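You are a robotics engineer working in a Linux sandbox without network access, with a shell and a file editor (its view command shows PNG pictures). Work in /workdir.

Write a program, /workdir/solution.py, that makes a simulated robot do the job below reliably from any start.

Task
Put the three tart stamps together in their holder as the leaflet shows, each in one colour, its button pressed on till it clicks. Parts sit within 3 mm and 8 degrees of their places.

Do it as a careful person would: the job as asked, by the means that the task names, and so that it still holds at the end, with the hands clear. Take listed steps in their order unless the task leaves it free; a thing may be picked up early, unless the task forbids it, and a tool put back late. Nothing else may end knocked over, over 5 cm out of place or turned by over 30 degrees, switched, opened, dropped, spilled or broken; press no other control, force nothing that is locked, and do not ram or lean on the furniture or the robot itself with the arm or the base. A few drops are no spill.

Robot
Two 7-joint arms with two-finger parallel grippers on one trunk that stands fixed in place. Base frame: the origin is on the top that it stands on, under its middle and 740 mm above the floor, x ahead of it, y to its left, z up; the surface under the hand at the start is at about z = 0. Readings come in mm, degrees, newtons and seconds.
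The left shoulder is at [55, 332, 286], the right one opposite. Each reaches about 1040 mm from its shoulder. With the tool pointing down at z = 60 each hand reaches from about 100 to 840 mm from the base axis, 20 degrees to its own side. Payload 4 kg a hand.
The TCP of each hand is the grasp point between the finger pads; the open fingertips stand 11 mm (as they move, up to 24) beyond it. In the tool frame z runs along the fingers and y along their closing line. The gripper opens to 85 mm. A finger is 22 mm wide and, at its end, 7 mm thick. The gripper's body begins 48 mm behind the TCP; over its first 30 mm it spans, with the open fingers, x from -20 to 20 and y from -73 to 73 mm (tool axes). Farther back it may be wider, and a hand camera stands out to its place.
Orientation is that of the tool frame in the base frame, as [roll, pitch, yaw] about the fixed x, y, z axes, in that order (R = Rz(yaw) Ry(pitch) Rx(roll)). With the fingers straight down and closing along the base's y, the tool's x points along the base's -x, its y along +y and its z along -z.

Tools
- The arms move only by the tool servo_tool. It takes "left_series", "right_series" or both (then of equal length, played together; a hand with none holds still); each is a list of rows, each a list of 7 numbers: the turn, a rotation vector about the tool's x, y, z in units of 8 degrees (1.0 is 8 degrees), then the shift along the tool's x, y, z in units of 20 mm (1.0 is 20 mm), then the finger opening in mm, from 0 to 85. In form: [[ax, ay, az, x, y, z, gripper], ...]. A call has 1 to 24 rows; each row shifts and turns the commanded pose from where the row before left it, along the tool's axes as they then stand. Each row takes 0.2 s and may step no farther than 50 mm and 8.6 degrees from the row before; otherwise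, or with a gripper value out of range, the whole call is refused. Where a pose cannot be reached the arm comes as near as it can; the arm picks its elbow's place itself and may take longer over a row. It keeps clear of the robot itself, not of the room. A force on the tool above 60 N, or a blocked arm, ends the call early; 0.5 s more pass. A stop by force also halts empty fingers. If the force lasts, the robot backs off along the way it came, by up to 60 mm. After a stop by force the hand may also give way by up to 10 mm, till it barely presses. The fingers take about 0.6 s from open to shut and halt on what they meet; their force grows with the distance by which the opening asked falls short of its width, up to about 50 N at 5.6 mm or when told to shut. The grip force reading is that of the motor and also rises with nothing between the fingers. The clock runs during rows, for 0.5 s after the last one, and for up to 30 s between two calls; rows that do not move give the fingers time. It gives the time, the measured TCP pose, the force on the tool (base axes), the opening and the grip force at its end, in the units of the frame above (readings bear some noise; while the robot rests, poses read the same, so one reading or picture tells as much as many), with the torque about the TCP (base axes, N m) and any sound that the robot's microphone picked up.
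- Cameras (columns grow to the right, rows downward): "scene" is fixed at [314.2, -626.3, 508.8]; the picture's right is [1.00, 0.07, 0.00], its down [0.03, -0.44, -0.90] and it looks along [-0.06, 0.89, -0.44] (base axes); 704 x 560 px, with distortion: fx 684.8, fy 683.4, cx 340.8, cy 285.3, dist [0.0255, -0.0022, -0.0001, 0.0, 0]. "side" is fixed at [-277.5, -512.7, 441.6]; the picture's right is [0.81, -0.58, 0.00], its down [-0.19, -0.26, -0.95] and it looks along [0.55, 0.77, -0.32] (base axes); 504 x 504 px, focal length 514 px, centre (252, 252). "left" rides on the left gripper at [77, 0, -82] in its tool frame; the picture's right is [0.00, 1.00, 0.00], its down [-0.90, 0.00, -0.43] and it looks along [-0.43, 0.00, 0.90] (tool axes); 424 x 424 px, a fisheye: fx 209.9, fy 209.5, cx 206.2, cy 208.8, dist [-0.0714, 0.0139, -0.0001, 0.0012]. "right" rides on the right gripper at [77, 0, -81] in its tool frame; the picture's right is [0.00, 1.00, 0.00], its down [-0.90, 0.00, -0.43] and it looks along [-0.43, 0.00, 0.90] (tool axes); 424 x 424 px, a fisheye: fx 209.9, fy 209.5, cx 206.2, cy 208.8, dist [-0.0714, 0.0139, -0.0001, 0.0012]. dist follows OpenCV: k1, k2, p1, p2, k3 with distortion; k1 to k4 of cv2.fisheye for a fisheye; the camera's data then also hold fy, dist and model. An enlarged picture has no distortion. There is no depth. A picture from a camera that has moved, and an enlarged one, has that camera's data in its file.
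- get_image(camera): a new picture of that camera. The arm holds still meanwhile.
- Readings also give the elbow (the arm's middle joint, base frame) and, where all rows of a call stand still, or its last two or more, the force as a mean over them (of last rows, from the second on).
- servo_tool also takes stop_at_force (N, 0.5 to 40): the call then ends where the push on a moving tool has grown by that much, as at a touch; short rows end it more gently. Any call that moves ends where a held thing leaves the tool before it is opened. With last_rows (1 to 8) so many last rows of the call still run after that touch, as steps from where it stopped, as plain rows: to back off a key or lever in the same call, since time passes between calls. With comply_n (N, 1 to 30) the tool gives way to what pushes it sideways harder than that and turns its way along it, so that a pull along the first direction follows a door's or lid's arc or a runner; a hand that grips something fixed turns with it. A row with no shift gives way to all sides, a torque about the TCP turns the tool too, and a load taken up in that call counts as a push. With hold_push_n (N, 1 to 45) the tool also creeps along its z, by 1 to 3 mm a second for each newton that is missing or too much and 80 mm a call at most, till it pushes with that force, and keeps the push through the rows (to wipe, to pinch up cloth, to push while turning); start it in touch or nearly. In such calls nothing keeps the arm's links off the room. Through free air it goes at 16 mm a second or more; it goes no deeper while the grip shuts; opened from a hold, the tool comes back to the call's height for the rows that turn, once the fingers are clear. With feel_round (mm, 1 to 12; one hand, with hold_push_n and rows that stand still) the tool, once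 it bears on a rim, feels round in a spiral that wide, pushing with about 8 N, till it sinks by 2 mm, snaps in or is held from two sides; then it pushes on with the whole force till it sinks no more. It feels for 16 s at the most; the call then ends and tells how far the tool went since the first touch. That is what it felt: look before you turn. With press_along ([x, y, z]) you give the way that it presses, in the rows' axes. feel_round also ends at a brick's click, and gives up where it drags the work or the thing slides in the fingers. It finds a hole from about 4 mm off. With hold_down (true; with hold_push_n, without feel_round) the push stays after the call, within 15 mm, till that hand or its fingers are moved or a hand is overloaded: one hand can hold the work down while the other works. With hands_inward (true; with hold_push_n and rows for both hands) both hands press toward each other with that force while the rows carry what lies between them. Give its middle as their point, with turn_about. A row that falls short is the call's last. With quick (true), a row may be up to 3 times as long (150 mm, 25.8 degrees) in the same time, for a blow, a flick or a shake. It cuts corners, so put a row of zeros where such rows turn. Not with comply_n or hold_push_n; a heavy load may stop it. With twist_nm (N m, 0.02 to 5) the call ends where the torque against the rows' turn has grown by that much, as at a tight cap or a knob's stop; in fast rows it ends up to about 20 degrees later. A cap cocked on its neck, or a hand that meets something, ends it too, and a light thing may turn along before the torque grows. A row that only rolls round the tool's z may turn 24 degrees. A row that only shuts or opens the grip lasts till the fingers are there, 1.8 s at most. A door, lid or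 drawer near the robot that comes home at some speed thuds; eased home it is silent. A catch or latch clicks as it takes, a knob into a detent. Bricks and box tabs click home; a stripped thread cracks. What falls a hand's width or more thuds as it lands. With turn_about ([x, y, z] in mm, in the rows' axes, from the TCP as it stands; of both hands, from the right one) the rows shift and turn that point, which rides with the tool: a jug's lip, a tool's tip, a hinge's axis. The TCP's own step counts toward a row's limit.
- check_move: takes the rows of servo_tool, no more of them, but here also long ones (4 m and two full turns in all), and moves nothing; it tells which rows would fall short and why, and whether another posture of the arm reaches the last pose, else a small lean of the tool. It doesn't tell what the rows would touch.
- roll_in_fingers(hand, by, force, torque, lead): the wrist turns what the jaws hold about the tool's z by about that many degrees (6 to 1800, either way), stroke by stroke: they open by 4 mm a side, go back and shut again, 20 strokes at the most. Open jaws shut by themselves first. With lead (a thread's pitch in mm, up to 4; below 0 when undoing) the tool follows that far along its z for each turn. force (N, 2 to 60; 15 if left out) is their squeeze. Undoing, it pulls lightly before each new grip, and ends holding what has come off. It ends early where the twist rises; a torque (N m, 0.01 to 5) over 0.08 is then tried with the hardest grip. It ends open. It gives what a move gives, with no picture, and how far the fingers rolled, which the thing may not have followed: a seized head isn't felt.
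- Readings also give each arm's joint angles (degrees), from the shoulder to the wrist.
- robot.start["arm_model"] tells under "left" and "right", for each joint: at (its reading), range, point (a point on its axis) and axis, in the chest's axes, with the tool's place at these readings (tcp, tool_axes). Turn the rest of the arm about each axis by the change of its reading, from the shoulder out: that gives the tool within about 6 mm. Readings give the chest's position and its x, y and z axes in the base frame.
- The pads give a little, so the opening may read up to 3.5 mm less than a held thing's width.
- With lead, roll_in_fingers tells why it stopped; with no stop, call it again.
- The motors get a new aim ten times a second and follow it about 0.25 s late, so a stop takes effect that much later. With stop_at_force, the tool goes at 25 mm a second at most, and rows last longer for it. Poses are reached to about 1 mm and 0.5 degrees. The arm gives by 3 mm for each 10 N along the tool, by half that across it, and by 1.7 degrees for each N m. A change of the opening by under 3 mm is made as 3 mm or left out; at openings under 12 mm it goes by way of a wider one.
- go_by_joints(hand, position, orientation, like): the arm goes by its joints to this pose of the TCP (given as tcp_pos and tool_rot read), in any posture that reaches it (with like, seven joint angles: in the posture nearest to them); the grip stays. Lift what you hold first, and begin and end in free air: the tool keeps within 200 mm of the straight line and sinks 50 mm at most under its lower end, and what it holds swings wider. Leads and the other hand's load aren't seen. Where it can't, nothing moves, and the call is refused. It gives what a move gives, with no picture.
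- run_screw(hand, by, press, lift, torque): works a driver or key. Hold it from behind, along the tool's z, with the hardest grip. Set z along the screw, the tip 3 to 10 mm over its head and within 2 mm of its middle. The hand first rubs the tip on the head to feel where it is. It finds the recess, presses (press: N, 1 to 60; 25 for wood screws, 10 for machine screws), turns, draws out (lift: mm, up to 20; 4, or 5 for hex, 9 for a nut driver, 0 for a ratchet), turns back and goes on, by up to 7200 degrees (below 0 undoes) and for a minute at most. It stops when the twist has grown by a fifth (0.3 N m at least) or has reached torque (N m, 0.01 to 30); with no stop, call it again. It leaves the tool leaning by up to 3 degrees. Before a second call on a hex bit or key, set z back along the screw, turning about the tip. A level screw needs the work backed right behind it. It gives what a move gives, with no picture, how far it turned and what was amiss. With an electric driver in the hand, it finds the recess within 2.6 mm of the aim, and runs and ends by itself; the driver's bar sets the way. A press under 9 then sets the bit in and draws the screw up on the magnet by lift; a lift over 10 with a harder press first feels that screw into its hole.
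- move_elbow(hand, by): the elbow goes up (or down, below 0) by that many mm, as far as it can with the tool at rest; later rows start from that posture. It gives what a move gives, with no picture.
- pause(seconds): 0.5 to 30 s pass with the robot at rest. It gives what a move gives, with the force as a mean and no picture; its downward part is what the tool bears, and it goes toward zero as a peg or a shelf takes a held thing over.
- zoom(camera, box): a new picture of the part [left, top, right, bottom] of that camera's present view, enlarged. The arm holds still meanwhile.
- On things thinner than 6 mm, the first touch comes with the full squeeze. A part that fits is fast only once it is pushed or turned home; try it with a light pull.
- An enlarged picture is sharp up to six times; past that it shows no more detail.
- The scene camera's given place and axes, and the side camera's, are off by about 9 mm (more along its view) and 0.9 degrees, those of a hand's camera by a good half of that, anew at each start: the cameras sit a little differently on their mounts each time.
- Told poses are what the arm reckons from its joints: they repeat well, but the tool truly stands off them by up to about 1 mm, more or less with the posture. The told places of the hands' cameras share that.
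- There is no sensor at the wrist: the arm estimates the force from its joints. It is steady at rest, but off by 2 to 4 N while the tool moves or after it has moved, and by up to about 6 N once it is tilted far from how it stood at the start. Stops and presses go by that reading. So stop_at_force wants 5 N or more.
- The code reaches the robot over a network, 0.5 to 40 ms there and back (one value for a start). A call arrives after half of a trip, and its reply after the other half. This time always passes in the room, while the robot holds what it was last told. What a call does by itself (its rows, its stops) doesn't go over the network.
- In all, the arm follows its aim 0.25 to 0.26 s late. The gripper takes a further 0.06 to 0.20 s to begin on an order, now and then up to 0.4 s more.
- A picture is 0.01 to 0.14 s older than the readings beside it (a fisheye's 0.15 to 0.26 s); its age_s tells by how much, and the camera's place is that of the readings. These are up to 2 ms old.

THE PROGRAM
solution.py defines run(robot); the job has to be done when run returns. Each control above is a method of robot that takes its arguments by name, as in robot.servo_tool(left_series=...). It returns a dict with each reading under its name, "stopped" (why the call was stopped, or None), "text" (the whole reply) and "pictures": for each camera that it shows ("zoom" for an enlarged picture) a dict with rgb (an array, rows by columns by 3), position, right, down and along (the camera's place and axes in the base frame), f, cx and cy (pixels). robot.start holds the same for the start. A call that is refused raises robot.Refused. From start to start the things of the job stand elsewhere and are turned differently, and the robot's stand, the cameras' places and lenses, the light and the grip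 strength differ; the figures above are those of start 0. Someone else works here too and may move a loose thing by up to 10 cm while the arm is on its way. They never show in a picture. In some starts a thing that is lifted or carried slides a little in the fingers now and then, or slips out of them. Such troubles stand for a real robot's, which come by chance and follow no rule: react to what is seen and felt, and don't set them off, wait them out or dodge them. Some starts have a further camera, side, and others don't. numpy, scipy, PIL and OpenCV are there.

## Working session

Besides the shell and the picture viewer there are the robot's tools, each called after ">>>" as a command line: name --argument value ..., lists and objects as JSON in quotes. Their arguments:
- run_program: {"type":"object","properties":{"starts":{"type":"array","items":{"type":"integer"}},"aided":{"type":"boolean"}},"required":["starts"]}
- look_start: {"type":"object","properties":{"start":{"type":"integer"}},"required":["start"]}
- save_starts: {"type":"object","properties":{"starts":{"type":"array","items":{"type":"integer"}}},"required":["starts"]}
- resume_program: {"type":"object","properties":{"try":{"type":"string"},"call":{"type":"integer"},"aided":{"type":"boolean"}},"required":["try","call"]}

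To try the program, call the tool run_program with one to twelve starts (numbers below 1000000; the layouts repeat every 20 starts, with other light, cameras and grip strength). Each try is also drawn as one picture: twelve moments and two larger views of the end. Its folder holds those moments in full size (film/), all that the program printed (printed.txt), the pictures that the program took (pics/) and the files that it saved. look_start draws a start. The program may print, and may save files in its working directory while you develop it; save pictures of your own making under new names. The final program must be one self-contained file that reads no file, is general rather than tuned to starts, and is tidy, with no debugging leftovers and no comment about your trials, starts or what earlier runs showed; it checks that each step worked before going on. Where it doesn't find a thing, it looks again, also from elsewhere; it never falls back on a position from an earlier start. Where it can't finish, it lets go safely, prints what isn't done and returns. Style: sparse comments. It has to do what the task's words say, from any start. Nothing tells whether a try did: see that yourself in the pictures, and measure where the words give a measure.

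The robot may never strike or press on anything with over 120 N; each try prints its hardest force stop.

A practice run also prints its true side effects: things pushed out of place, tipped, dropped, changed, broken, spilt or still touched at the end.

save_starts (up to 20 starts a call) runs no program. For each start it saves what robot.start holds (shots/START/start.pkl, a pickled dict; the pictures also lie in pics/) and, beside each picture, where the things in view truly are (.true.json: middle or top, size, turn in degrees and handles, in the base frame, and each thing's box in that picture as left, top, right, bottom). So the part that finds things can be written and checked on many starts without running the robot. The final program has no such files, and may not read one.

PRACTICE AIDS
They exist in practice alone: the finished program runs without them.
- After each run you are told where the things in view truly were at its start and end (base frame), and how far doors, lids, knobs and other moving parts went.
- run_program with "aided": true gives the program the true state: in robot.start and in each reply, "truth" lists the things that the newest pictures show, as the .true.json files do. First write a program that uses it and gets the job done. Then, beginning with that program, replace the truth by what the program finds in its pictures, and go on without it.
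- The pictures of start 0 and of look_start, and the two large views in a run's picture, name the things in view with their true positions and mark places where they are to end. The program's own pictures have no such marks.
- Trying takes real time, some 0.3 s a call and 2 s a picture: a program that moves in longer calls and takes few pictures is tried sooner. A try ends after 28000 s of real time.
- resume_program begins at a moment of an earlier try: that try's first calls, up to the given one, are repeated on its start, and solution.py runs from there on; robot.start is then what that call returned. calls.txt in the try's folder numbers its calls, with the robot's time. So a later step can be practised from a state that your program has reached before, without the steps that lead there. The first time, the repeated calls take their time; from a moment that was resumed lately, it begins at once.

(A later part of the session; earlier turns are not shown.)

```bash
cd /workdir && cat src/b_vision.py
```

```text
class Eye:
    """The hand camera: its place on the tool, and what is learnt of its error and colour cast."""

    def __init__(self, picture, tool_pose):
        self.lens = picture
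        self.mount = inverse(tool_pose) @ self.place(picture)
        self.error = np.eye(4)
        self.gains = np.ones(3)

    @staticmethod
    def place(picture):
        axes = np.c_[picture['right'], picture['down'], picture['along']]
        return frame(picture['position'], Rotation.from_matrix(axes).as_matrix())

    def box(self, tool_pose, points):
        seen = apply(inverse(tool_pose @ self.mount @ self.error), points)
        off_axis = np.hypot(seen[:, 0], seen[:, 1]) + 1e-9
        angle = np.arctan2(off_axis, seen[:, 2])
        angle = angle * np.polyval([*self.lens['dist'][::-1], 1], angle ** 2)
        pixels = seen[:, :2] * (angle / off_axis)[:, None] * self.lens['f'] + (self.lens['cx'], self.lens['cy'])
        centre, half = (pixels.max(0) + pixels.min(0)) / 2, np.maximum(np.ptp(pixels, axis=0) / 2, 30)
        return np.clip([*centre - half, *centre + half], 0, len(self.lens['rgb'])).astype(int).tolist()

    def balance(self, shots):
        """Scales the colours so that the table's wood has its usual one."""
        grid = np.mgrid[100:420:6, -100:380:6, 0:1].reshape(3, -1).T
        colours = np.vstack([shot.sample(shot.rgb, grid)[shot.sees(grid)] for shot in shots]) + 1.
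        self.gains = np.array([1.22, 1, .73]) / np.median(colours / colours[:, 1:2], 0)


class Shot:
    """An enlarged picture of the hand camera."""

    def __init__(self, picture, eye, opening):
        self.picture, self.rgb, self.eye, self.opening = picture, picture['rgb'], eye, opening
        self.focal, self.centre = picture['f'], np.array([picture['cx'], picture['cy']])
        self.told = eye.place(picture)
        self.tool = self.told @ inverse(eye.mount)
        self.size = np.array(self.rgb.shape[1::-1])

    def again(self):
        """The same shot, read anew with what the eye has learnt since."""
        return Shot(self.picture, self.eye, self.opening)

    def coarse(self, step):
        picture = {**self.picture, 'rgb': self.rgb[::step, ::step]}
        return Shot({**picture, **{key: picture[key] / step for key in ('f', 'cx', 'cy')}}, self.eye, self.opening)

    @property
    def camera(self):
        return self.told @ self.eye.error

    def pixels(self, seen):
        return seen[..., :2] / np.maximum(seen[..., 2:], 1) * self.focal + self.centre

    def project(self, points):
        return self.pixels(apply(inverse(self.camera), points))

    def scale(self, point):
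        return self.focal / apply(inverse(self.camera), point)[2]

    def ray(self, pixel):
        ray = self.camera[:3, :3] @ np.r_[(pixel - self.centre) / self.focal, 1]
        return ray / np.linalg.norm(ray)

    def on_level(self, pixel, height):
        ray = self.ray(pixel)
        return self.camera[:3, 3] + ray * (height - self.camera[2, 3]) / min(ray[2], -.05)

    def inside(self, pixels, margin=0):
        return ((pixels >= margin) & (pixels <= self.size - 1 - margin)).all(-1)

    def lookup(self, image, pixels):
        at = np.clip(np.round(pixels), 0, self.size - 1).astype(int)
        return image[at[..., 1], at[..., 0]]

    def sample(self, image, points):
        return self.lookup(image, self.project(points))

    def sees(self, points):
        pixels = self.project(points)
        return self.inside(pixels) & ~self.lookup(self.hand, pixels)

    def silhouette(self, solids, grow=0):
        mask = np.zeros(self.rgb.shape[:2], np.uint8)
        for solid in solids:
            hull = cv2.convexHull(np.round(np.clip(self.project(solid), -2e4, 2e4) * 8).astype(np.int32))
            cv2.fillConvexPoly(mask, hull, 1, shift=3)
        return grown(mask, grow)

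    @cached_property
    def hand(self):
        boxes = hand_boxes(self.opening)[:7]
        return self.silhouette([apply(self.tool, corners(low - 1.5, high + 1.5)) for low, high in boxes])

    @cached_property
    def smooth(self):
        return cv2.GaussianBlur(self.rgb.astype(np.float32), (0, 0), .8) * self.eye.gains

    @cached_property
    def saturation(self):
        return np.ptp(self.smooth, axis=2) / (self.smooth.max(2) + 1)

    @cached_property
    def tones(self):
        """The picture with its colours stressed, for finding edges."""
        image = np.sqrt(cv2.GaussianBlur(self.rgb.astype(np.float32), (0, 0), 1.1) + 8)
        grey = image.mean(2, keepdims=True)
        return grey + 2.5 * (image - grey)

    @cached_property
    def masks(self):
        red, green, blue = self.smooth.transpose(2, 0, 1)
        hue = np.degrees(np.arctan2(3 ** .5 * (green - blue), 2 * red - green - blue))
        value, chroma, saturation = self.smooth.max(2), np.ptp(self.smooth, axis=2), self.saturation
        masks = {
            'yellow': (hue > 40.5) & (hue < 66) & (saturation > .4) & (value > 35),
            'green': (hue > 78) & (hue < 165) & (saturation > .2) & (value > 20),
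            'orange': (hue > 5) & (hue < 26.5) & ((saturation > .58) | (chroma > 98)) & (value > 35),
            'wood': (hue > 26.5) & (hue < 42) & (saturation > .26) & (saturation < .6) & (value > 35),
            'white': (saturation < .2) & (value > .8 * np.median(value)),
        }
        coloured = masks['yellow'] | masks['green'] | masks['orange']
        glare = (hue > 24) & (hue < 44) & (saturation > .16) & (value > 1.15 * np.median(value))
        masks['wood'] = (masks['wood'] | glare) & ~coloured
        grey = min(.27, .68 * np.median(saturation[masks['wood']])) if masks['wood'].any() else .27
        masks['steel'] = ((saturation < grey) | (value < 35)) & ~coloured
        return masks


def grown(mask, by):
    disc = cv2.getStructuringElement(cv2.MORPH_ELLIPSE, (2 * int(round(abs(by))) + 1,) * 2)
    return (cv2.dilate if by > 0 else cv2.erode)(mask.astype(np.uint8), disc) > 0


def filled_in(mask):
    rims = cv2.findContours(mask.astype(np.uint8), cv2.RETR_EXTERNAL, cv2.CHAIN_APPROX_SIMPLE)[0]
    return cv2.fillPoly(np.zeros(mask.shape, np.uint8), rims, 1) > 0


def hull_of(mask):
    hull = np.zeros(mask.shape, np.uint8)
    if mask.any():
        cv2.fillConvexPoly(hull, cv2.convexHull(cv2.findNonZero(mask.astype(np.uint8))), 1)
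    return hull > 0


def centroid(mask):
    moments = cv2.moments(mask.astype(np.uint8), True)
    return np.array([moments['m10'], moments['m01']]) / max(moments['m00'], 1)


def overlap(first, second):
    return (first & second).sum() / max((first | second).sum(), 1)


def distance_field(mask):
    mask = mask.astype(np.uint8)
    return np.where(mask, .5 - cv2.distanceTransform(mask, cv2.DIST_L2, 0),
                    cv2.distanceTransform(1 - mask, cv2.DIST_L2, 0) - .5)


def beyond(spots, pixels):
    """How far each spot lies outside the hull of pixels."""
    hull = cv2.convexHull(pixels.reshape(-1, 2).astype(np.float32))[:, 0]
    sides = np.roll(hull, -1, 0) - hull
    normals = sides[:, ::-1] * (1, -1) / (np.linalg.norm(sides, axis=1)[:, None] + 1e-9)
    return ((spots[:, None] - hull) * normals).sum(2).max(1)


def outline(shot, solids, pose, hidden):
    """Points of the solids that lie on their visible outline, with the solids at pose before the camera."""
    flat = [shot.pixels(apply(pose, solid)).astype(np.float32) for solid in solids]
    hulls = [cv2.convexHull(pixels, returnPoints=False).ravel() for pixels in flat]
    found = []
    for solid, pixels, hull in zip(solids, flat, hulls):
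        loop = np.r_[hull, hull[0]]
        along = np.r_[0, np.cumsum(np.linalg.norm(np.diff(pixels[loop], axis=0), axis=1))]
        at = np.arange(0, along[-1], max(2, along[-1] / 150))
        points = np.stack([np.interp(at, along, column) for column in solid[loop].T], 1)
        spots = shot.pixels(apply(pose, points))
        keep = shot.inside(spots, 2) & ~shot.lookup(hidden, spots)
        for other in flat:
            if other is not pixels:
                keep &= beyond(spots, other) > 1
        found.append(points[keep])
    return np.vstack(found)


def fit(solids, place, spread, views, reach=8):
    """Fits the solids' outline to masks. place(x, shot) gives their pose before the camera, spread the
    likely size of each x, and a view is (shot, mask, hidden). Gives x and the share of outline that agrees."""
    fields = [distance_field(mask) for _, mask, _ in views]
    spread = np.r_[spread, .4]
    x = np.zeros(len(spread))

    def misses(x, outlines):
        return np.concatenate([
            map_coordinates(field, shot.pixels(apply(place(x[:-1], shot), points)).T[::-1], order=1, mode='nearest')
            for (shot, _, _), field, points in zip(views, fields, outlines)]) - x[-1]

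    for scale in np.geomspace(reach, 1.5, 7):
        outlines = [outline(shot, solids, place(x[:-1], shot), hidden) for shot, _, hidden in views]
        if sum(map(len, outlines)) < 12:
            return x[:-1], 0.
        for _ in range(2):
            miss = misses(x, outlines)
            slopes = np.stack([(misses(x + step, outlines) - miss) / .05 for step in np.eye(len(x)) * .05], 1)
            weighted = slopes.T / (1 + (miss / scale) ** 2) ** 2 / (2 * scale ** 2)
            x = x - np.linalg.solve(weighted @ slopes + np.diag(spread ** -2.), weighted @ miss + x / spread ** 2)
    shot = views[0][0]
    allowed = max(1.3, .5 * shot.focal / place(x[:-1], shot)[2, 3])
    return x[:-1], float(np.mean(np.abs(misses(x, outlines)) < allowed))


def creases(shot, bodies, pose, hidden):
    """Points on the visible edges of the bodies, and the way that the edge runs at each."""
    eye, found = inverse(pose)[:3, 3], []
    for body in bodies:
        after = np.roll(body, -1, 1)
        facing = (np.cross(after[:-1] - body[:-1], body[1:] - body[:-1]) * (eye - body[:-1])).sum(2) > 0
        faces = np.r_[body[:1, :, 2] > eye[2], facing, body[-1:, :, 2] < eye[2]]
        level, beside = faces[:-1] | faces[1:], np.roll(facing, 1, 1)
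        upright = facing | beside if body.shape[1] < 9 else facing ^ beside
        starts, ends = np.r_[body[level], body[:-1][upright]], np.r_[after[level], body[1:][upright]]
        lengths = np.linalg.norm(shot.pixels(apply(pose, ends)) - shot.pixels(apply(pose, starts)), axis=1)
        counts = 1 + np.minimum(lengths, 600).astype(int) // 4
        shares = np.concatenate([(np.arange(count) + .5) / count for count in counts])
        ways = np.repeat(ends - starts, counts, 0)
        points = np.repeat(starts, counts, 0) + shares[:, None] * ways
        spots = shot.pixels(apply(pose, points))
        keep = shot.inside(spots, 3) & ~shot.lookup(hidden, spots)
        for other in bodies:
            low, high = other[[0, -1], 0, 2]
            if other is not body and (eye[2] > low if low > body[0, 0, 2] else eye[2] < high):
                keep &= beyond(spots, shot.pixels(apply(pose, other))) > -.5
        found.append(np.c_[points, ways / np.linalg.norm(ways, axis=1)[:, None]][keep])
    return np.hsplit(np.vstack(found), 2)


def edges_across(shot, spots, normals, reach):
    """Where the picture has edges along each normal, and how distinct they are."""
    offsets = np.arange(-reach - 5, reach + 6)
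    lines = (spots[:, None] + offsets[:, None] * normals[:, None]).astype(np.float32)
    colours = cv2.remap(shot.tones, lines, None, cv2.INTER_LINEAR, borderMode=cv2.BORDER_REPLICATE)
    change = np.linalg.norm(colours[:, 2:] - colours[:, :-2], axis=2)
    before, here, after = change[:, :-2], change[:, 1:-1], change[:, 2:]
    peak = (here > before) & (here >= after)
    places = offsets[2:-2] + peak * .5 * (before - after) / np.minimum(before - 2 * here + after, -1e-6)
    return places, peak * here ** 2 / (here ** 2 + .8 ** 2)


def polish(bodies, place, spread, shot, hidden, reach, x=None):
    """Fits the bodies' edges to the picture's, as fit does with masks; the first two x are searched through."""
    spread = np.array(spread, float)
    x = np.zeros(len(spread)) if x is None else x
    for reach in (int(reach), 3):
        points, ways = creases(shot, bodies, place(x, shot), hidden)
        if len(points) < 20:
            return x, 0.
        spots = shot.pixels(apply(place(x, shot), points))
        normals = (shot.pixels(apply(place(x, shot), points + .1 * ways)) - spots)[:, ::-1] * (1, -1)
        normals /= np.linalg.norm(normals, axis=1)[:, None] + 1e-9
        slopes = np.stack([((shot.pixels(apply(place(x + step, shot), points)) - spots) * normals).sum(1) / .05
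                           for step in np.eye(len(x)) * .05], 1)
        places, strength = edges_across(shot, spots, normals, reach)
        trials = np.mgrid[-reach:reach + 1:1.5, -reach:reach + 1:1.5].reshape(2, -1).T / np.abs(slopes[:, :2]).max(0)
        columns = np.clip(np.round(trials @ slopes[:, :2].T).astype(int) + reach + 3, 0, 2 * reach + 6)
        widened = cv2.GaussianBlur(strength, (7, 1), 1.5)
        move = np.zeros(len(x))
        move[:2] = trials[widened[np.arange(len(points)), columns].sum(1).argmax()]
        for width in (2.5, 2, 1.5, 1, 1, 1.5):
            weights = strength * np.exp(-((places - (slopes @ move)[:, None]) / width) ** 2 / 2)
            targets = (weights * places).sum(1) / (weights.sum(1) + 1e-9)
            weighted = slopes.T * weights.max(1) / (3 * width ** 2)
            move = np.linalg.solve(weighted @ slopes + np.diag(spread ** -2), weighted @ targets - x / spread ** 2)
        x = x + move
    return x, float(weights.max(1).mean())


def find_holder(shots):
    """Matches the three white frames against the shots, laid flat at the frames' height."""
    pitch, start = 2, np.array([0, -200])
    grid = np.mgrid[start[0]:600:pitch, start[1]:500:pitch, 16:17].transpose(1, 2, 3, 0)[:, :, 0]
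    seen = np.array([shot.sees(grid) for shot in shots])
    white = np.array([shot.sample(shot.masks['white'], grid) for shot in shots])
    plan = ((white & seen).sum(0) / np.maximum(seen.sum(0), 1)).astype(np.float32)
    best = (0, None)
    for yaw in range(-180, 180, 4):
        pattern = np.zeros((121, 121), np.float32)
        for colour, y in STATIONS.items():
            loop = (ring(SIDES[colour], 22.3, 0) + [0, y, 0]) @ rot('z', yaw).T
            cv2.polylines(pattern, [np.round((loop[:, 1::-1] / pitch + 60) * 8).astype(np.int32)], True, 1, 3, shift=3)
        near = grown(pattern > 0, 5) & (pattern == 0)
        pattern = pattern / pattern.sum() - (near / near.sum()).astype(np.float32)
        _, score, _, (column, row) = cv2.minMaxLoc(cv2.filter2D(plan, -1, pattern, borderType=cv2.BORDER_CONSTANT))
        if score > best[0]:
            best = (score, frame(grid[row, column] * (1, 1, 0), rot('z', yaw)))
    return best[1] if best[0] > .35 else None


def slid(part, x):
    """The part's pose after a slide and a turn on its support."""
    return about(part.middle, nudge((x[0], x[1], 0), (0, 0, x[2]))) @ part.pose


def find_ring(shot, spring, reach):
    """The upright spring near its place, known by its grey top ring."""
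    offsets = np.mgrid[-reach:reach:.4, -reach:reach:.4, 0:1].reshape(3, -1).T
    inner, outer = (shot.sample(shot.saturation, offsets[:, None] + apply(spring.pose, ring(0, radius, spring.height)))
                    for radius in (5.7, 7.3))
    scores = (np.clip((outer - inner) / .12, -1, 1) * (inner < .25) + .3 * (outer - inner)).mean(1)
    return spring.at(frame(offsets[scores.argmax()]) @ spring.pose, min(scores.max(), 1))


def springiness(shot, spring):
    """How plainly the shot shows the spring's top ring or, on its side, the stripes of its coils."""
    if spring.tilt < 20:
        return find_ring(shot, spring, 4).score - .5
    facing = spring.pose @ frame(turn=rot('z', azimuth(inverse(spring.pose) @ shot.camera[:, 3])))
    lines = shot.sample(shot.smooth, apply(facing, np.mgrid[6:7, -2:2.1:.5, 2:19.5:.25].transpose(1, 2, 3, 0)[0])).mean(2)
    power = (np.abs(np.fft.rfft((lines - lines.mean(1, keepdims=True)) * np.hanning(lines.shape[1]), 256)) ** 2).sum(0)
    return power[np.abs(np.fft.rfftfreq(256, .25) - .41) < .11].sum() / (power.sum() + 1e-9)


def roughly(part, shot, mask, hidden):
    x, _ = fit(part.solids, lambda x, shot: inverse(shot.camera) @ slid(part, x), (4, 4, 10), [(shot, mask, hidden)],
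               3 * shot.scale(part.middle) + 2)
    return part.at(slid(part, x))


def measured(part, shot, hidden=False):
    """The part where a close shot shows it, near its place; its score is 0 if it is not there."""
    hidden, mask, scale = shot.hand | hidden, shot.masks[part.colour], shot.scale(part.middle)
    if part.kind == 'spring' and part.tilt > 10:
        drawn = shot.silhouette(part.placed) & ~hidden
        return part.at(part.pose, float((mask & drawn).sum() > .12 * drawn.sum()))
    if part.kind == 'spring':
        part = find_ring(shot, part, 10)
        there, starts, reach = part.score > .55, [part], 1
    else:
        starts, reach = [part, roughly(part, shot, mask, hidden)], 3.5
        drawn = shot.silhouette(starts[-1].placed) & ~hidden
        there = min(2.5 * (mask & drawn).sum(), (hull_of(mask & drawn) & drawn).sum()) > .65 * drawn.sum()
    found = []
    for start in starts:
        x, score = polish(part.bodies, lambda x, shot: inverse(shot.camera) @ slid(start, x), (3, 3, 3), shot, hidden,
                          reach * scale)
        found.append(part.at(slid(start, x), score * there))
    return max(found, key=lambda part: part.score)


def tilted(part, shot):
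    """The part, leaning on its foot in whichever way fits the shot best."""
    def pose(x):
        return about(part.pose[:3, 3], nudge((x[0], x[1], .3 * np.hypot(x[3], x[4])), (x[3], x[4], x[2]))) @ part.pose

    starts = [np.zeros(5)] + [np.r_[0, 0, 0, 6 * rot('z', way)[:2, 0]] for way in range(0, 360, 15)]
    fits = [polish(part.bodies, lambda x, shot: inverse(shot.camera) @ pose(x), (3, 3, 5, 6, 6), shot, shot.hand, 8, x)
            for x in starts]
    x, score = max(fits, key=lambda found: found[1] - .004 * np.hypot(*found[0][3:]))
    return part.at(pose(x), score)


def in_fingers(held, shot, search):
    """The held part, in the tool frame, moved between the pads until it fits the shot."""
    down = -shot.tool[2, :3]
    across = np.cross((0, 1, 0), down)

    def pose(x):
        slide = nudge(x[0] * down + (0, x[1], 0) + x[2] * across, (0, x[3], 0))
        return about(held.grip_point, slide) @ held.pose @ nudge((0, 0, 0), (0, 0, x[4]))

    def place(x, shot):
        return inverse(shot.camera) @ shot.tool @ pose(x)

    spread, starts = (8, .7, .7, 5, 8), [np.zeros(5)]
    if search:
        turns = [(pitch, 0) for pitch in (-7, 0, 7)]
        if held.kind == 'plunger' and held.sides:
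            turns += [(0, yaw) for yaw in (-18, -12, -6, 6, 12, 18)]
        starts += [np.array([drop, 0., 0, *turn]) for drop in range(-3, 16, 2) for turn in turns]
    fits = [polish(held.bodies, place, spread, shot, shot.hand, 10, x) for x in starts]
    x, score = max(fits, key=lambda found: found[1] - .04 * (found is not fits[0]))
    return held.at(pose(x), score)


def blobs(shot, colour, known=False, ground=False):
    """Patches of a colour, as big as a part, that lie whole in the shot with mostly wood or ground round them."""
    mask = shot.masks[colour] & ~shot.hand & ~np.asarray(known)
    if colour == 'steel':
        mask = grown(grown(mask, 2), -2)
    count, labels, stats, centres = cv2.connectedComponentsWithStats(mask.astype(np.uint8))
    for label in range(1, count):
        scale = shot.scale(shot.on_level(centres[label], 12))
        if 50 < stats[label, cv2.CC_STAT_AREA] / scale ** 2 < (600 if colour == 'steel' else 4500):
            blob = labels == label
            around = grown(blob, 6 * scale) & ~grown(blob, 3 * scale)
            if shot.inside(np.argwhere(blob)[:, ::-1], 1).all() and not shot.hand[grown(blob, 1)].any() \
                    and (shot.masks['wood'] | ground)[around].sum() > .4 * around.sum():
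                yield blob, around


def find_parts(shot):
    """Parts that stand upright on the wood."""
    found = []
    for colour in SIDES:
        for blob, around in blobs(shot, colour):
            inside, wood = shot.rgb[blob, 0], np.median(shot.rgb[around, 0])
            if colour != 'steel' or np.percentile(inside, 20) < .8 * wood and np.median(inside) < 1.05 * wood:
                found.append(best_match(shot, blob, colour))
    return [part for part in found if part.score > (.65 if part.kind == 'spring' else .75)]


def best_match(shot, blob, colour):
    filled = hull_of(blob) if colour == 'steel' else filled_in(blob)
    spot, matches = shot.on_level(centroid(filled), 12), []
    for kind in ('spring',) if colour == 'steel' else ('plunger', 'shell', 'button'):
        guesses = []
        sides = Part(kind, colour, None).sides
        for yaw in np.arange(0, 360 / sides, 15) if sides else (0,):
            part = Part(kind, colour, frame(spot * (1, 1, 0), rot('z', yaw)))
            part.pose = frame(spot - shot.on_level(centroid(shot.silhouette(part.placed)), 12)) @ part.pose
            guesses.append((overlap(shot.silhouette(part.placed), filled), part))
        score, part = max(guesses, key=lambda guess: guess[0])
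        if score > .5:
            part = roughly(part, shot, filled, shot.hand)
        part.score = overlap(shot.silhouette(part.placed), filled)
        if kind == 'spring' and shot.scale(part.middle) > 1.8:
            part = find_ring(shot, part, 10)
        if kind == 'button':
            part.score -= 3 * (filled & ~blob).sum() / filled.sum()
        matches.append(part)
    return max(matches, key=lambda part: part.score)


def triangulate(views, masks):
    across = [np.eye(3) - np.outer(ray, ray) for ray in (view[0].ray(centroid(mask)) for view, mask in zip(views, masks))]
    return np.linalg.lstsq(sum(across), sum(each @ view[0].camera[:3, 3] for each, view in zip(across, views)))[0]


def stray_view(shot, colour, spot, alike, others):
    """(shot, mask, hidden) of the unknown thing of that colour at spot; alike are known solids of the same colour."""
    scale = shot.scale(spot)
    hidden = shot.hand | shot.silhouette(alike, 1.5 * scale)
    mask = grown(grown(shot.masks[colour] & ~hidden, -.3 * scale), .3 * scale)
    if colour == 'steel':
        mask &= shot.silhouette([disc(spot, 22, (0, spot[2] + 12))])
    _, labels = cv2.connectedComponents(grown(mask, (2.5 if colour == 'steel' else 1) * scale).astype(np.uint8))
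    near = labels[mask & shot.silhouette([disc(spot, 20, (0, spot[2] + 25))])]
    mask &= labels == (np.bincount(near).argmax() if len(near) else -1)
    mask = hull_of(mask) if colour == 'steel' else filled_in(grown(grown(mask, 1.5 * scale), -1.5 * scale))
    nearer = [solid for solid in others if shot.scale(solid.max(0)) > scale]
    return shot, mask, hidden | shot.silhouette(nearer) & ~mask


def locate(part, views):
    """The part in whatever pose fits several close views of it best."""
    small = [(shot.coarse(4), mask[::4, ::4], hidden[::4, ::4]) for shot, mask, hidden in views]
    spot = triangulate(small, [mask for _, mask, _ in small])

    def drawn(part, views):
        return [shot.silhouette(part.placed) & ~hidden for shot, _, hidden in views]

    def rated(part, views):
        fits = [overlap(image, mask & ~hidden) for image, (_, mask, hidden) in zip(drawn(part, views), views)]
        return part.at(part.pose, np.mean(fits) - .02 * max(0, -2 - part.points[:, 2].min()))

    guesses = []
    for tilt in range(0, 91 if part.kind == 'spring' else 181, 15):
        ways = np.linspace(0, 360, max(1, round(20 * np.sin(np.radians(tilt)))), endpoint=False)
        for way, roll in product(ways, range(0, 360 // (part.sides or 360), 30 if tilt % 180 else 15)):
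            guess = part.at(frame(spot, rot('ZYZ', (way, tilt, roll))) @ frame((0, 0, -part.height / 2)))
            guesses.append(rated(part.at(frame(spot - triangulate(small, drawn(guess, small))) @ guess.pose), small))
    found = []
    for _ in range(6):
        guess = max(guesses, key=lambda guess: guess.score)
        guesses = [other for other in guesses if other.axis @ guess.axis < .85] or guesses

        def place(x, shot):
            return inverse(shot.camera) @ about(guess.middle, nudge(x[:3], x[3:])) @ guess.pose

        x, _ = fit(part.solids, place, (5, 5, 5, 15, 15, 15), views, 12)
        guess = rated(part.at(views[0][0].camera @ place(x, views[0][0])), views)
        edges = [polish(part.bodies, place, (1, 1, 1, 2, 2, 2), shot, shot.hand, 4)[1] for shot, _, _ in views]
        found.append((guess.score + .5 * np.mean(edges), guess))
    return at_rest(max(found, key=lambda pair: pair[0])[1])


def at_rest(part):
    """The part, set level if it is nearly so, and on the table if it is nearly there."""
    for tilt, slack in {'plunger': ((0, 4),), 'spring': ((0, 15), (90, 22))}.get(part.kind, ((0, 13), (180, 13))):
        if abs(part.tilt - tilt) < slack:
            turn = rot('z', azimuth(part.axis))[:, 1] * (tilt - part.tilt)
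            part = part.at(about(part.middle, nudge((0, 0, 0), turn)) @ part.pose, part.score)
    foot = part.points[:, 2].min()
    return part.at(raised(part.pose, -foot), part.score) if foot < 3.5 else part


def calibrate(eye, holder, shots):
    """Finds the camera's error and the holder's pose together, from several views of its frames."""
    def poses(x):
        return eye.error @ nudge(x[:3], x[3:6]), holder @ nudge((x[6], x[7], 0), (0, 0, x[8]))

    def place(x, shot):
        error, pose = poses(x)
        return inverse(shot.told @ error) @ pose

    views = [(shot, filled_in(shot.masks['white'] & shot.silhouette([apply(holder, BOARD)], 30)), shot.hand)
             for shot in shots]
    x, score = fit(FRAMES, place, (4, 4, 4, .6, .6, .6, 10, 10, 3), views, 30)
    eye.error, holder = poses(x)
    return holder, score


def opening_in(shot, known):
    """The part of the shot through which the table or a known solid shows."""
    mask = grown((shot.masks['wood'] | shot.silhouette(known, 6)) & ~grown(shot.hand, 3), -3)
    _, labels, stats, _ = cv2.connectedComponentsWithStats(mask.astype(np.uint8))
    return grown(mask & (stats[labels, cv2.CC_STAT_AREA] > 5000), 4)


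def seen_through(openings, points):
    projected = [(shot, mask, shot.project(points)) for shot, mask in openings]
    return np.any([shot.inside(pixels) & shot.lookup(mask, pixels) for shot, mask, pixels in projected], axis=0)


def find_clutter(openings):
    """Points on whatever stands on the table and is not seen through in any of the openings."""
    grid = np.mgrid[-180:780:5, -420:680:5].transpose(1, 2, 0)
    solid, points = np.ones(grid.shape[:2], bool), []
    for level in np.r_[2:62:8, 70:430:20]:
        solid[solid] = ~seen_through(openings, np.c_[grid[solid], np.full(solid.sum(), level)])
        skin = solid & ~grown(solid, -1)
        points.append(np.c_[grid[skin], np.full(skin.sum(), level + 4)])
    return np.vstack(points)
```

```bash
cd /workdir && cat src/c_arm.py && sed -n 1,330p src/d_job.py
```

```text
class Trouble(Exception):
    """A step did not work; the job goes on from a fresh look."""


class Arm:
    """The right arm. aim is the pose last commanded, from which the next rows start."""

    def __init__(self, robot):
        self.robot, self.reading = robot, robot.start
        self.aim, self.opening, self.snapped = self.pose, 85., False
        self.eye = Eye(robot.start['pictures']['right'], self.pose)
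        self.shoulder = np.add(robot.start['chest position'], robot.start['arm_model']['right']['point'][1])

    @property
    def pose(self):
        return frame(self.reading['right_tcp_pos'], rot('xyz', self.reading['right_tool_rot']))

    @property
    def width(self):
        return self.reading['right_width']

    @property
    def force(self):
        return np.array(self.reading['right_contact_force'])

    @property
    def contorted(self):
        angles = self.reading['right_joint angles']
        return angles[5] < 10 or abs(angles[4]) > 100 or abs(angles[2]) > 55

    def swing(self, goal):
        """Goes to goal by the joints, with the elbow up and the wrist bent down."""
        facing = azimuth(goal[:3, 3] - self.shoulder)
        reply = go_by_joints(self.robot, 'right', goal, [facing, 15, 0, 70, 0, 95, heading_of(goal) - facing])
        if reply:
            self.reading = reply
            self.aim = self.pose if reply['stopped'] else goal
        return reply is not None

    def rows(self, poses):
        steps = [inverse(before) @ after for before, after in zip([self.aim, *poses], poses)]
        return [[*(Rotation.from_matrix(step[:3, :3]).as_rotvec(degrees=True) / 8).tolist(),
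                 *(step[:3, 3] / 20).tolist(), float(self.opening)] for step in steps]

    def reaches(self, goals):
        try:
            reply = self.robot.check_move(right_series=self.rows(path([self.aim, *goals], 1000, 60)))
        except self.robot.Refused:
            return False
        return 'fall short' not in reply['text']

    def play(self, poses, **options):
        self.reading = self.robot.servo_tool(right_series=self.rows(poses), **options)
        self.aim = poses[-1]
        self.snapped |= any('snap' in line or 'click' in line for line in self.reading['text'].splitlines()
                            if line.startswith('heard'))
        if 'left the tool' in (self.reading['stopped'] or ''):
            self.aim = self.pose
            raise Trouble('the part slipped from the fingers')

    def move(self, *goals, step=35, rest=0):
        poses = path([self.aim, *goals], step, 8)
        poses += [poses[-1] if poses else self.aim] * rest
        for first in range(0, len(poses), 24):
            self.play(poses[first:first + 24])
            if self.reading['stopped'] or 'out of reach' in self.reading['text']:
                self.aim = self.pose
                raise Trouble(self.reading['stopped'] or 'a pose was out of reach')

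    def settle(self, goal, point, step=12):
        """Goes to goal and corrects what is left of the error at point, which is in the tool frame."""
        self.move(goal, step=step, rest=3)
        for _ in range(3):
            miss = apply(goal, point) - apply(self.pose, point)
            if np.hypot(*miss[:2]) < .35 and abs(miss[2]) < .8:
                break
            self.aim = frame(-miss) @ goal
            self.move(goal, rest=3)

    def lower(self, goal, step=4, force=8):
        """Goes down to goal until something is felt, and tells whether it was."""
        poses = path([self.aim, goal], step, 8)
        for first in range(0, len(poses), 24):
            self.play(poses[first:first + 24], stop_at_force=force)
            if self.reading['stopped']:
                self.aim = raised(goal, self.pose[2, 3] - goal[2, 3])
                return True
        return False

    def grip(self, opening):
        self.opening = min(opening, 85.)
        self.move(rest=4)

    def shoot(self, points):
        reply = self.robot.zoom(camera='right', box=self.eye.box(self.pose, points))
        return Shot(reply['pictures']['zoom'], self.eye, self.width)

    def strain(self, pose):
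        """How awkward a pose is for the arm; infinite where it is not worth trying."""
        wrist = apply(pose, (0, 0, -310)) - self.shoulder
        reach, turn = np.linalg.norm(wrist), abs(wrapped(heading_of(pose) - azimuth(wrist)))
        if not 250 < reach < 718 or turn > 125:
            return np.inf
        dip = np.arccos((314 ** 2 + reach ** 2 - 420 ** 2) / (2 * 314 * reach)) - np.arcsin(wrist[2] / reach)
        forearm = rot('z', azimuth(wrist)) @ (np.cos(dip), 0, -np.sin(dip))
        bend = np.degrees(np.arccos(forearm @ pose[:3, 2]))
        if bend > 114:
            return np.inf
        return max(0, reach - 660) / 3 + max(0, turn - 70) / 4 + max(0, bend - 95) + max(0, 25 - bend)


def path(goals, step, turn):
    """Poses from goal to goal, turning the way round that keeps the wrist within its range."""
    poses = []
    for start, end in zip(goals, goals[1:]):
        first, last = heading_of(start), heading_of(end)
        base = rot('z', -first) @ start[:3, :3]
        rest = Rotation.from_matrix(base.T @ rot('z', -last) @ end[:3, :3]).as_rotvec(degrees=True)
        shift = end[:3, 3] - start[:3, 3]
        count = int(np.ceil(max(np.linalg.norm(shift) / step, (abs(last - first) + np.linalg.norm(rest)) / turn) - 1e-6))
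        for share in np.arange(1, count + 1) / max(count, 1):
            poses.append(frame(start[:3, 3] + share * shift, rot('z', first + share * (last - first)) @ base)
                         @ nudge((0, 0, 0), share * rest))
    return poses


def go_by_joints(robot, hand, pose, like):
    orientation = Rotation.from_matrix(pose[:3, :3]).as_euler('xyz', degrees=True).tolist()
    try:
        return robot.go_by_joints(hand=hand, position=pose[:3, 3].tolist(), orientation=orientation,
                                  like=[float(angle) for angle in like])
    except robot.Refused:
        return None


def park_left(robot):
    """Raises the left arm over its own base, clear of the work and of the wall beside it."""
    model = robot.start['arm_model']['left']
    chest = frame(robot.start['chest position'], np.transpose(robot.start['chest axes']))
    for posture in ((0, -15, 0, 65, 0, 35), (0, -5, 0, 75, 0, 45), (0, 0, 0, 50, 0, 20)):
        angles = [*posture, model['at'][6]]
        pose = frame(model['tcp'], np.transpose(model['tool_axes']))
        for axis, point, change in list(zip(model['axis'], model['point'], np.subtract(angles, model['at'])))[::-1]:
            pose = nudge(point, np.multiply(axis, change)) @ frame(np.negative(point)) @ pose
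        reply = go_by_joints(robot, 'left', chest @ pose, angles)
        if reply and not reply['stopped']:
            return


SAFE_HEIGHT = 104
CARRY_GAP = 15
HUB = tool((270, 20, 420), 60, 0)
# Camera stations (x, y, heading) from which the table is looked over.
SURVEYS = (((200, -150, 90), (400, -200, 90), (420, 20, 90), (400, 320, 90), (220, 200, 90)),
           ((260, -60, 50), (380, 150, 50), (260, 280, 70), (180, 120, 130), (330, -330, 45)))
MAST_BRACKET = np.mgrid[0:73:8, -30:31:10, 76:113:12].reshape(3, -1).T
LEANS = (0, 10, 20, 30, 40, 50, 58, -10, -20, -30, -38, -48)
# Height over its seat at which a part is still free, and the most at which it counts as in.
HOVER = {'plunger': 9, 'shell': 48, 'spring': 42, 'button': 13}
ENTERED = {'plunger': 3, 'shell': 2, 'spring': 14, 'button': 4.5}
# Offsets that are tried one after another where a part catches.
WIGGLES = [np.zeros(3)] + [rot('z', first + angle)[0] * radius for radius, first in ((1.2, 0), (2, 30), (2.6, 0))
                           for angle in (0, 120, 240, 60, 180, 300)]

Plan = namedtuple('Plan', 'part grasp width place')


def clearance(pose, boxes, cloud):
    """The least distance from boxes that ride with the tool to the cloud, up to 20 mm."""
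    points = apply(inverse(pose), cloud)
    points = points[((points > boxes.min((0, 1)) - 20) & (points < boxes.max((0, 1)) + 20)).all(1)][:, None]
    gaps = np.maximum(np.maximum(boxes[:, 0] - points, points - boxes[:, 1]), 0)
    return np.sqrt((gaps ** 2).sum(2).min(initial=400))


def lowest(pose, boxes):
    return pose[2, 3] + (boxes * pose[2, :3]).min(1).sum(1).min()


def aloft(pose, boxes):
    return raised(pose, max(0, SAFE_HEIGHT - lowest(pose, boxes)))


def viewpoint(pose, point, boxes):
    """A pose turned like pose from which the camera sees point past the fingers."""
    for distance in range(0, 400, 5):
        view = frame(point, pose[:3, :3]) @ frame(-np.array([35, 0, 115]) - distance * np.array([-.21, 0, .98]))
        if lowest(view, boxes) >= SAFE_HEIGHT:
            break
    return view


def laden(held, width):
    """The boxes of the hand and of the part that it holds."""
    return np.concatenate([hand_boxes(width), [[held.points.min(0), held.points.max(0)]]])


def skimming(way, boxes, cloud):
    """The way, sunk as low as the things under it allow."""
    poses, drops = [way[0], *path(way, 18, 7)], []
    for pose in poses:
        needed, drop = min(CARRY_GAP, clearance(pose, boxes, cloud)), 0
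        while lowest(pose, boxes) - drop > CARRY_GAP + 5 and clearance(raised(pose, -drop - 5), boxes, cloud) >= needed:
            drop += 5
        drops.append(drop)
    return [raised(pose, -drop) for pose, drop in zip(poses, minimum_filter1d(drops, 3))]


def grasp_pose(point, width, heading, lean, depth):
    """The fingertips pass point by depth; near the table they take it with their lower corner."""
    sine, cosine, room = abs(np.sin(np.radians(lean))), np.cos(np.radians(lean)), point[2] - 3.2
    corner = np.clip((11 * sine + 3 * cosine - room) / max(sine, .1), 0, 7)
    depth = min(depth, (room - (11 - corner) * sine) / cosine)
    return tool(point, heading, lean) @ frame((np.sign(lean) * corner, 0, depth - fingertip(width)))


def grasps(part, rough):
    """(awkwardness, pose, width) of the ways to take a part: across its axis, or if rough in any way."""
    kind, standing = KINDS[part.kind], not 15 < part.tilt < 165
    if rough or standing and not (part.kind == 'shell' and part.sides):
        headings = range(0, 360, 15)
    elif standing:
        headings = azimuth(part.pose[:3, 1]) + np.arange(0, 360, 360 / part.sides)
    else:
        headings = azimuth(part.axis) + np.array([0, 180])
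    for heading in headings:
        ahead, across, _ = rot('z', heading).T
        span = (part.points - part.middle) @ across
        width = np.ptp(span) if rough or part.kind == 'shell' and not standing else kind.width
        if rough:
            points = [part.middle + across * (span.max() + span.min()) / 2 + ahead * shift for shift in (0, 8, -8)]
        else:
            points = [part.grip_point + part.axis * shift for shift in ((0,) if standing else (0, 5))]
        for (rank, point), lean, depth in product(enumerate(points), LEANS, (10, 3, -2) if standing else (10, 5)):
            awkward = 2 * (abs(lean - 5) / 12) ** 2 + 4 * (10 - depth) + 5 * rank
            yield awkward, grasp_pose(point, width, heading, lean, depth), width


def seatings(held, seat):
    for yaw in np.arange(0, 360, 360 / (held.sides or 18)):
        yield 0, seat @ frame(turn=rot('z', yaw)) @ inverse(held.pose)


def set_downs(held, width, leans, spots, hindrance):
    """(awkwardness, pose) of the ways to put the held part on a free spot; leans have an awkwardness each."""
    for awkward, lean in leans:
        if not -55 < lean < 70:
            continue
        pose = tool((0, 0, 0), 0, lean)
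        part = held.at(pose @ held.pose)
        foot, middle, way = part.points[:, 2].min(), part.middle, azimuth(part.axis)
        gap = max(0, foot - lowest(pose, hand_boxes(width)[:6]) + 3)
        for spot, heading in product(spots if gap < 4 else (), range(-40, 180, 20)):
            turn = rot('z', heading)
            later = hindrance(spot, 10 * round((way + heading) / 10)) if part.tilt > 15 else 0
            yield awkward + 10 * gap + later, frame((*(spot - (turn @ middle)[:2]), gap - foot), turn) @ pose


def rightings(held):
    """(awkwardness, lean) that leave the held part upright, or else on its side."""
    upright, lying = np.degrees(np.arctan2(held.axis[0], -held.axis[2])), KINDS[held.kind].lying_tilt
    return [(awkward, wrapped(upright + way * tilt)) for way in (1, -1)
            for awkward, tilt in ((0, 0), (25, 9), (250, lying), (275, lying + 12))]


def follow(grasp, part, seen):
    """The grasp, moved along with the part; it turns with it only where that matters."""
    turn = azimuth(seen.pose[:3, :3] @ part.pose[0, :3])
    if part.tilt < 15:
        turn = wrapped(turn, 360 / part.sides) if part.kind == 'shell' and part.sides else 0
    return frame(seen.grip_point, rot('z', turn)) @ frame(-part.grip_point) @ grasp


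def squared(held):
    """The part as the closing pads leave it: centred between them, its axis along them."""
    axis = held.axis * (1, 0, 1) / np.hypot(*held.axis[::2])
    straighten = about(held.grip_point, nudge((0, 0, 0), np.degrees(np.cross(held.axis, axis))))
    return held.at(frame((0, -held.grip_point[1], 0)) @ straighten @ held.pose)


class Job:
    def __init__(self, robot):
        self.arm = Arm(robot)
        self.holder = None
        self.loose = []
        self.stamps = {colour: [] for colour in STATIONS}
        self.survey, self.known, self.openings, self.clutter = [], [], [], MAST_BRACKET
        self.held = self.basis = self.origin = None
        self.missing = None

    # What is where

    def seat(self, kind, colour):
        return self.holder @ frame((0, STATIONS[colour], KINDS[kind].seat))

    def seated(self, kind, colour):
        return Part(kind, 'steel' if kind == 'spring' else colour, self.seat(kind, colour))

    def parts(self):
        return self.loose + [part for stamp in self.stamps.values() for part in stamp]

    def cloud(self, without=None):
        board = np.mgrid[-35:35:13j, -116:116:34j, 12:12:1j].reshape(3, -1).T
        rims = [resampled([*loop, loop[0]], 5) for loop in (solid[len(solid) // 2:] for solid in FRAMES)]
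        parts = [apply(part.pose, surface_of(part.kind, part.colour)) for part in self.parts() if part is not without]
        return np.vstack([self.clutter, apply(self.holder, np.vstack([board, *rims])), *parts])

    def note(self, found):
        """Takes newly seen parts into the list of loose ones, the best sighting of each."""
        placed = {str(part) for stamp in self.stamps.values() for part in stamp if part.kind != 'spring'}
        for part in sorted(found, key=lambda part: part.score):
            if str(part) not in placed:
                self.loose = [old for old in self.loose if np.linalg.norm(old.middle - part.middle) > 12
                              and (str(old) != str(part) or part.kind == 'spring')] + [part]

    def lose(self, part, why):
        self.loose = [other for other in self.loose if other is not part]
        self.missing = part
        raise Trouble(f'the {part} {why}')

    def map_clutter(self, shots, parts):
        self.survey += shots
        self.known += [solid for part in parts for solid in part.placed]
        self.openings = [(shot, opening_in(shot, [apply(self.holder, BOARD), *self.known])) for shot in self.survey]
        self.clutter = np.vstack([find_clutter(self.openings), MAST_BRACKET])

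    def look_round(self, stations):
        arm, shots = self.arm, []
        for x, y, heading in stations:
            pose = tool((0, 0, 0), heading, 25)
            pose = frame((x, y, 430) - (pose @ arm.eye.mount)[:3, 3]) @ pose
            if self.go_high(pose):
                for left in (-15, -315):
                    tile = corners((-110, left, 0), (240, left + 330, 0)) @ rot('z', heading).T + (x, y, 0)
                    shots.append(arm.shoot(tile))
        return shots

    def get_bearings(self):
        arm, shots = self.arm, []
        for stations in SURVEYS:
            shots += self.look_round(stations)
            arm.eye.balance(shots)
            shots = [shot.again() for shot in shots]
            holder = find_holder(shots)
            if holder is not None:
                break
        else:
            raise Trouble('the holder was not found')
        views = []
        for heading, lean, height in ((100, 22, 190), (160, 0, 150), (70, -12, 170), (10, 18, 140), (-20, 0, 210)):
            pose = tool(apply(holder, (0, 0, height)), heading, lean) @ frame((-30, 0, 0))
            if arm.reaches([pose]):
                arm.move(pose, rest=3)
                views.append(arm.shoot(apply(holder, BOARD)))
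        for _ in range(2):
            holder, score = calibrate(arm.eye, holder, [view.again() for view in views])
        if score < .6:
            raise Trouble('the holder could not be measured')
        self.holder, shots = holder, [shot.again() for shot in shots]
        self.note([part for shot in shots for part in find_parts(shot)])
        self.map_clutter(shots, self.loose)

    # Looking for a part that is not where it was

    def usable(self, views):
        boxes = self.boxes()
        return sorted((view for view in views if self.arm.strain(view) < 40 and clearance(view, boxes, self.clutter) > 12),
                      key=self.arm.strain)

    def overhead(self, point, back=0):
        return self.usable(viewpoint(tool(point, heading, lean), point, self.boxes()) @ frame((.21 * back, 0, -back))
                           for heading in range(-40, 181, 20) for lean in (0, 10, 25))

    def round_about(self, point):
        """Poses from which the camera sees point at a slant, past the hand."""
        views, mount, boxes = [], self.arm.eye.mount, self.boxes()
        for heading, lean, way in product(range(-20, 161, 30), (0, 20), range(0, 360, 30)):
            view = aloft(tool((0, 0, 0), heading, lean), boxes)
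            camera = (view @ mount)[:3, 3]
            ray = -camera[2] * (rot('z', way) @ (.65, 0, 1))
            view = frame((point - ray - camera) * (1, 1, 0)) @ view
            line = point - np.linspace(0, .8, 20)[:, None] * ray
            if ray @ (view @ mount)[:3, 2] > .76 * np.linalg.norm(ray) and clearance(view, boxes[:7], line) > 19:
                views.append(view)
        return self.usable(views)

    def visit(self, views):
        """Goes to the first of the views that can be reached, and takes those tried off the list."""
        while views:
            route = self.route(views.pop(0))
            if route:
                self.arm.move(*route, rest=3)
                return True
        return False

    def alike(self, colour):
        fittings = [apply(self.holder, solid) for solid in FRAMES + SCREWS] if colour == 'steel' else []
        return fittings + [solid for part in self.parts() if part.colour == colour for solid in part.placed]

    def examine(self, wanted, spot):
        """Looks at spot from several sides; gives the part if that is what lies there."""
        arm, views, rays = self.arm, [], [np.array([0, 0, -1])]
        poses = self.round_about(spot)
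        others = [solid for part in self.parts() for solid in part.placed]

        def sameness(pose):
            ray = spot - (pose @ arm.eye.mount)[:3, 3]
            effort = arm.strain(pose) + abs(heading_of(pose) - heading_of(arm.aim)) / 10
            return max(ray @ other for other in rays) / np.linalg.norm(ray) + effort / 200

        for _ in range(5):
            poses.sort(key=sameness)
            if len(views) == 4 or not self.visit(poses):
                break
            shot = arm.shoot(disc(spot, 28 + wanted.height / 2, (0, spot[2] + wanted.height)))
            rays.append(shot.ray(shot.project(spot)))
            view = stray_view(shot, wanted.colour, spot, self.alike(wanted.colour), others)
            if view[1].sum() > 40 * shot.scale(spot) ** 2:
                views.append(view)
            elif len(rays) > 2 and not views:
                break
        if len(views) < 2:
            return None
        part = locate(wanted, views)
        print('    examine', part.middle.round(1), round(part.tilt), round(azimuth(part.axis)), round(part.score, 2), len(views))
        if part.score < .6 or not seen_through(self.openings, part.middle) \
                or part.kind == 'spring' and np.median([springiness(view[0], part) for view in views]) < .25:
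            return None
        self.map_clutter([view[0] for view in views], [part])
        return part

    def search(self, wanted, shots, near):
        """Looks for the part in the shots: standing where something always stood, or else as a newcomer."""
        found = [part for shot in shots for part in find_parts(shot)
                 if str(part) == str(wanted) and part.score > .8 and not seen_through(self.openings, part.middle)]
        if found:
            self.note(found)
            self.map_clutter(shots, found)
            return True
        ground = [apply(self.holder, BOARD)] + [solid for part in self.parts() for solid in part.placed]
        spots = [shot.on_level(centroid(blob), 15) for shot in shots for blob, _ in blobs(
            shot, wanted.colour, shot.silhouette(self.alike(wanted.colour), 4), shot.silhouette(ground))]
        tried = []
        for spot in sorted(spots, key=lambda spot: np.linalg.norm(spot - near)):
            if len(tried) < 6 and seen_through(self.openings, spot) \
                    and all(np.linalg.norm(spot - other) > 25 for other in tried):
                tried.append(spot)
                part = self.examine(wanted, spot)
                if part is not None:
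                    self.note([part])
                    return True
        return False

    def search_near(self, part):
        near = part.middle * (1, 1, 0)
        return self.visit(self.overhead(near, 150)) and self.search(part, [self.arm.shoot(disc(near, 170, (0,)))], near)

    def search_table(self, part):
        return any(self.search(part, self.look_round(stations), part.middle) for stations in SURVEYS)

    # Moving about

    def boxes(self):
        return laden(self.held, self.arm.width) if self.held else hand_boxes(self.arm.opening)

    def ways(self, start, goal, boxes):
        """Ways from over start to over goal that pass above the parts and keep clear of tall things."""
        tall = self.clutter[self.clutter[:, 2] > SAFE_HEIGHT - 20]
        ends = aloft(start, boxes), aloft(goal, boxes)
        hub = [aloft(frame(apply(self.holder, (0, 0, 150)), end[:3, :3]), boxes) for end in ends]
        needed = min(12, *(clearance(end, boxes, tall) - 1 for end in ends))
        for between in ([], hub[:1], hub[1:], hub):
            way = [ends[0], *between, ends[1]]
            if all(clearance(pose, boxes, tall) >= needed for pose in path(way, 20, 10)):
                yield way

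    def route(self, goal):
```

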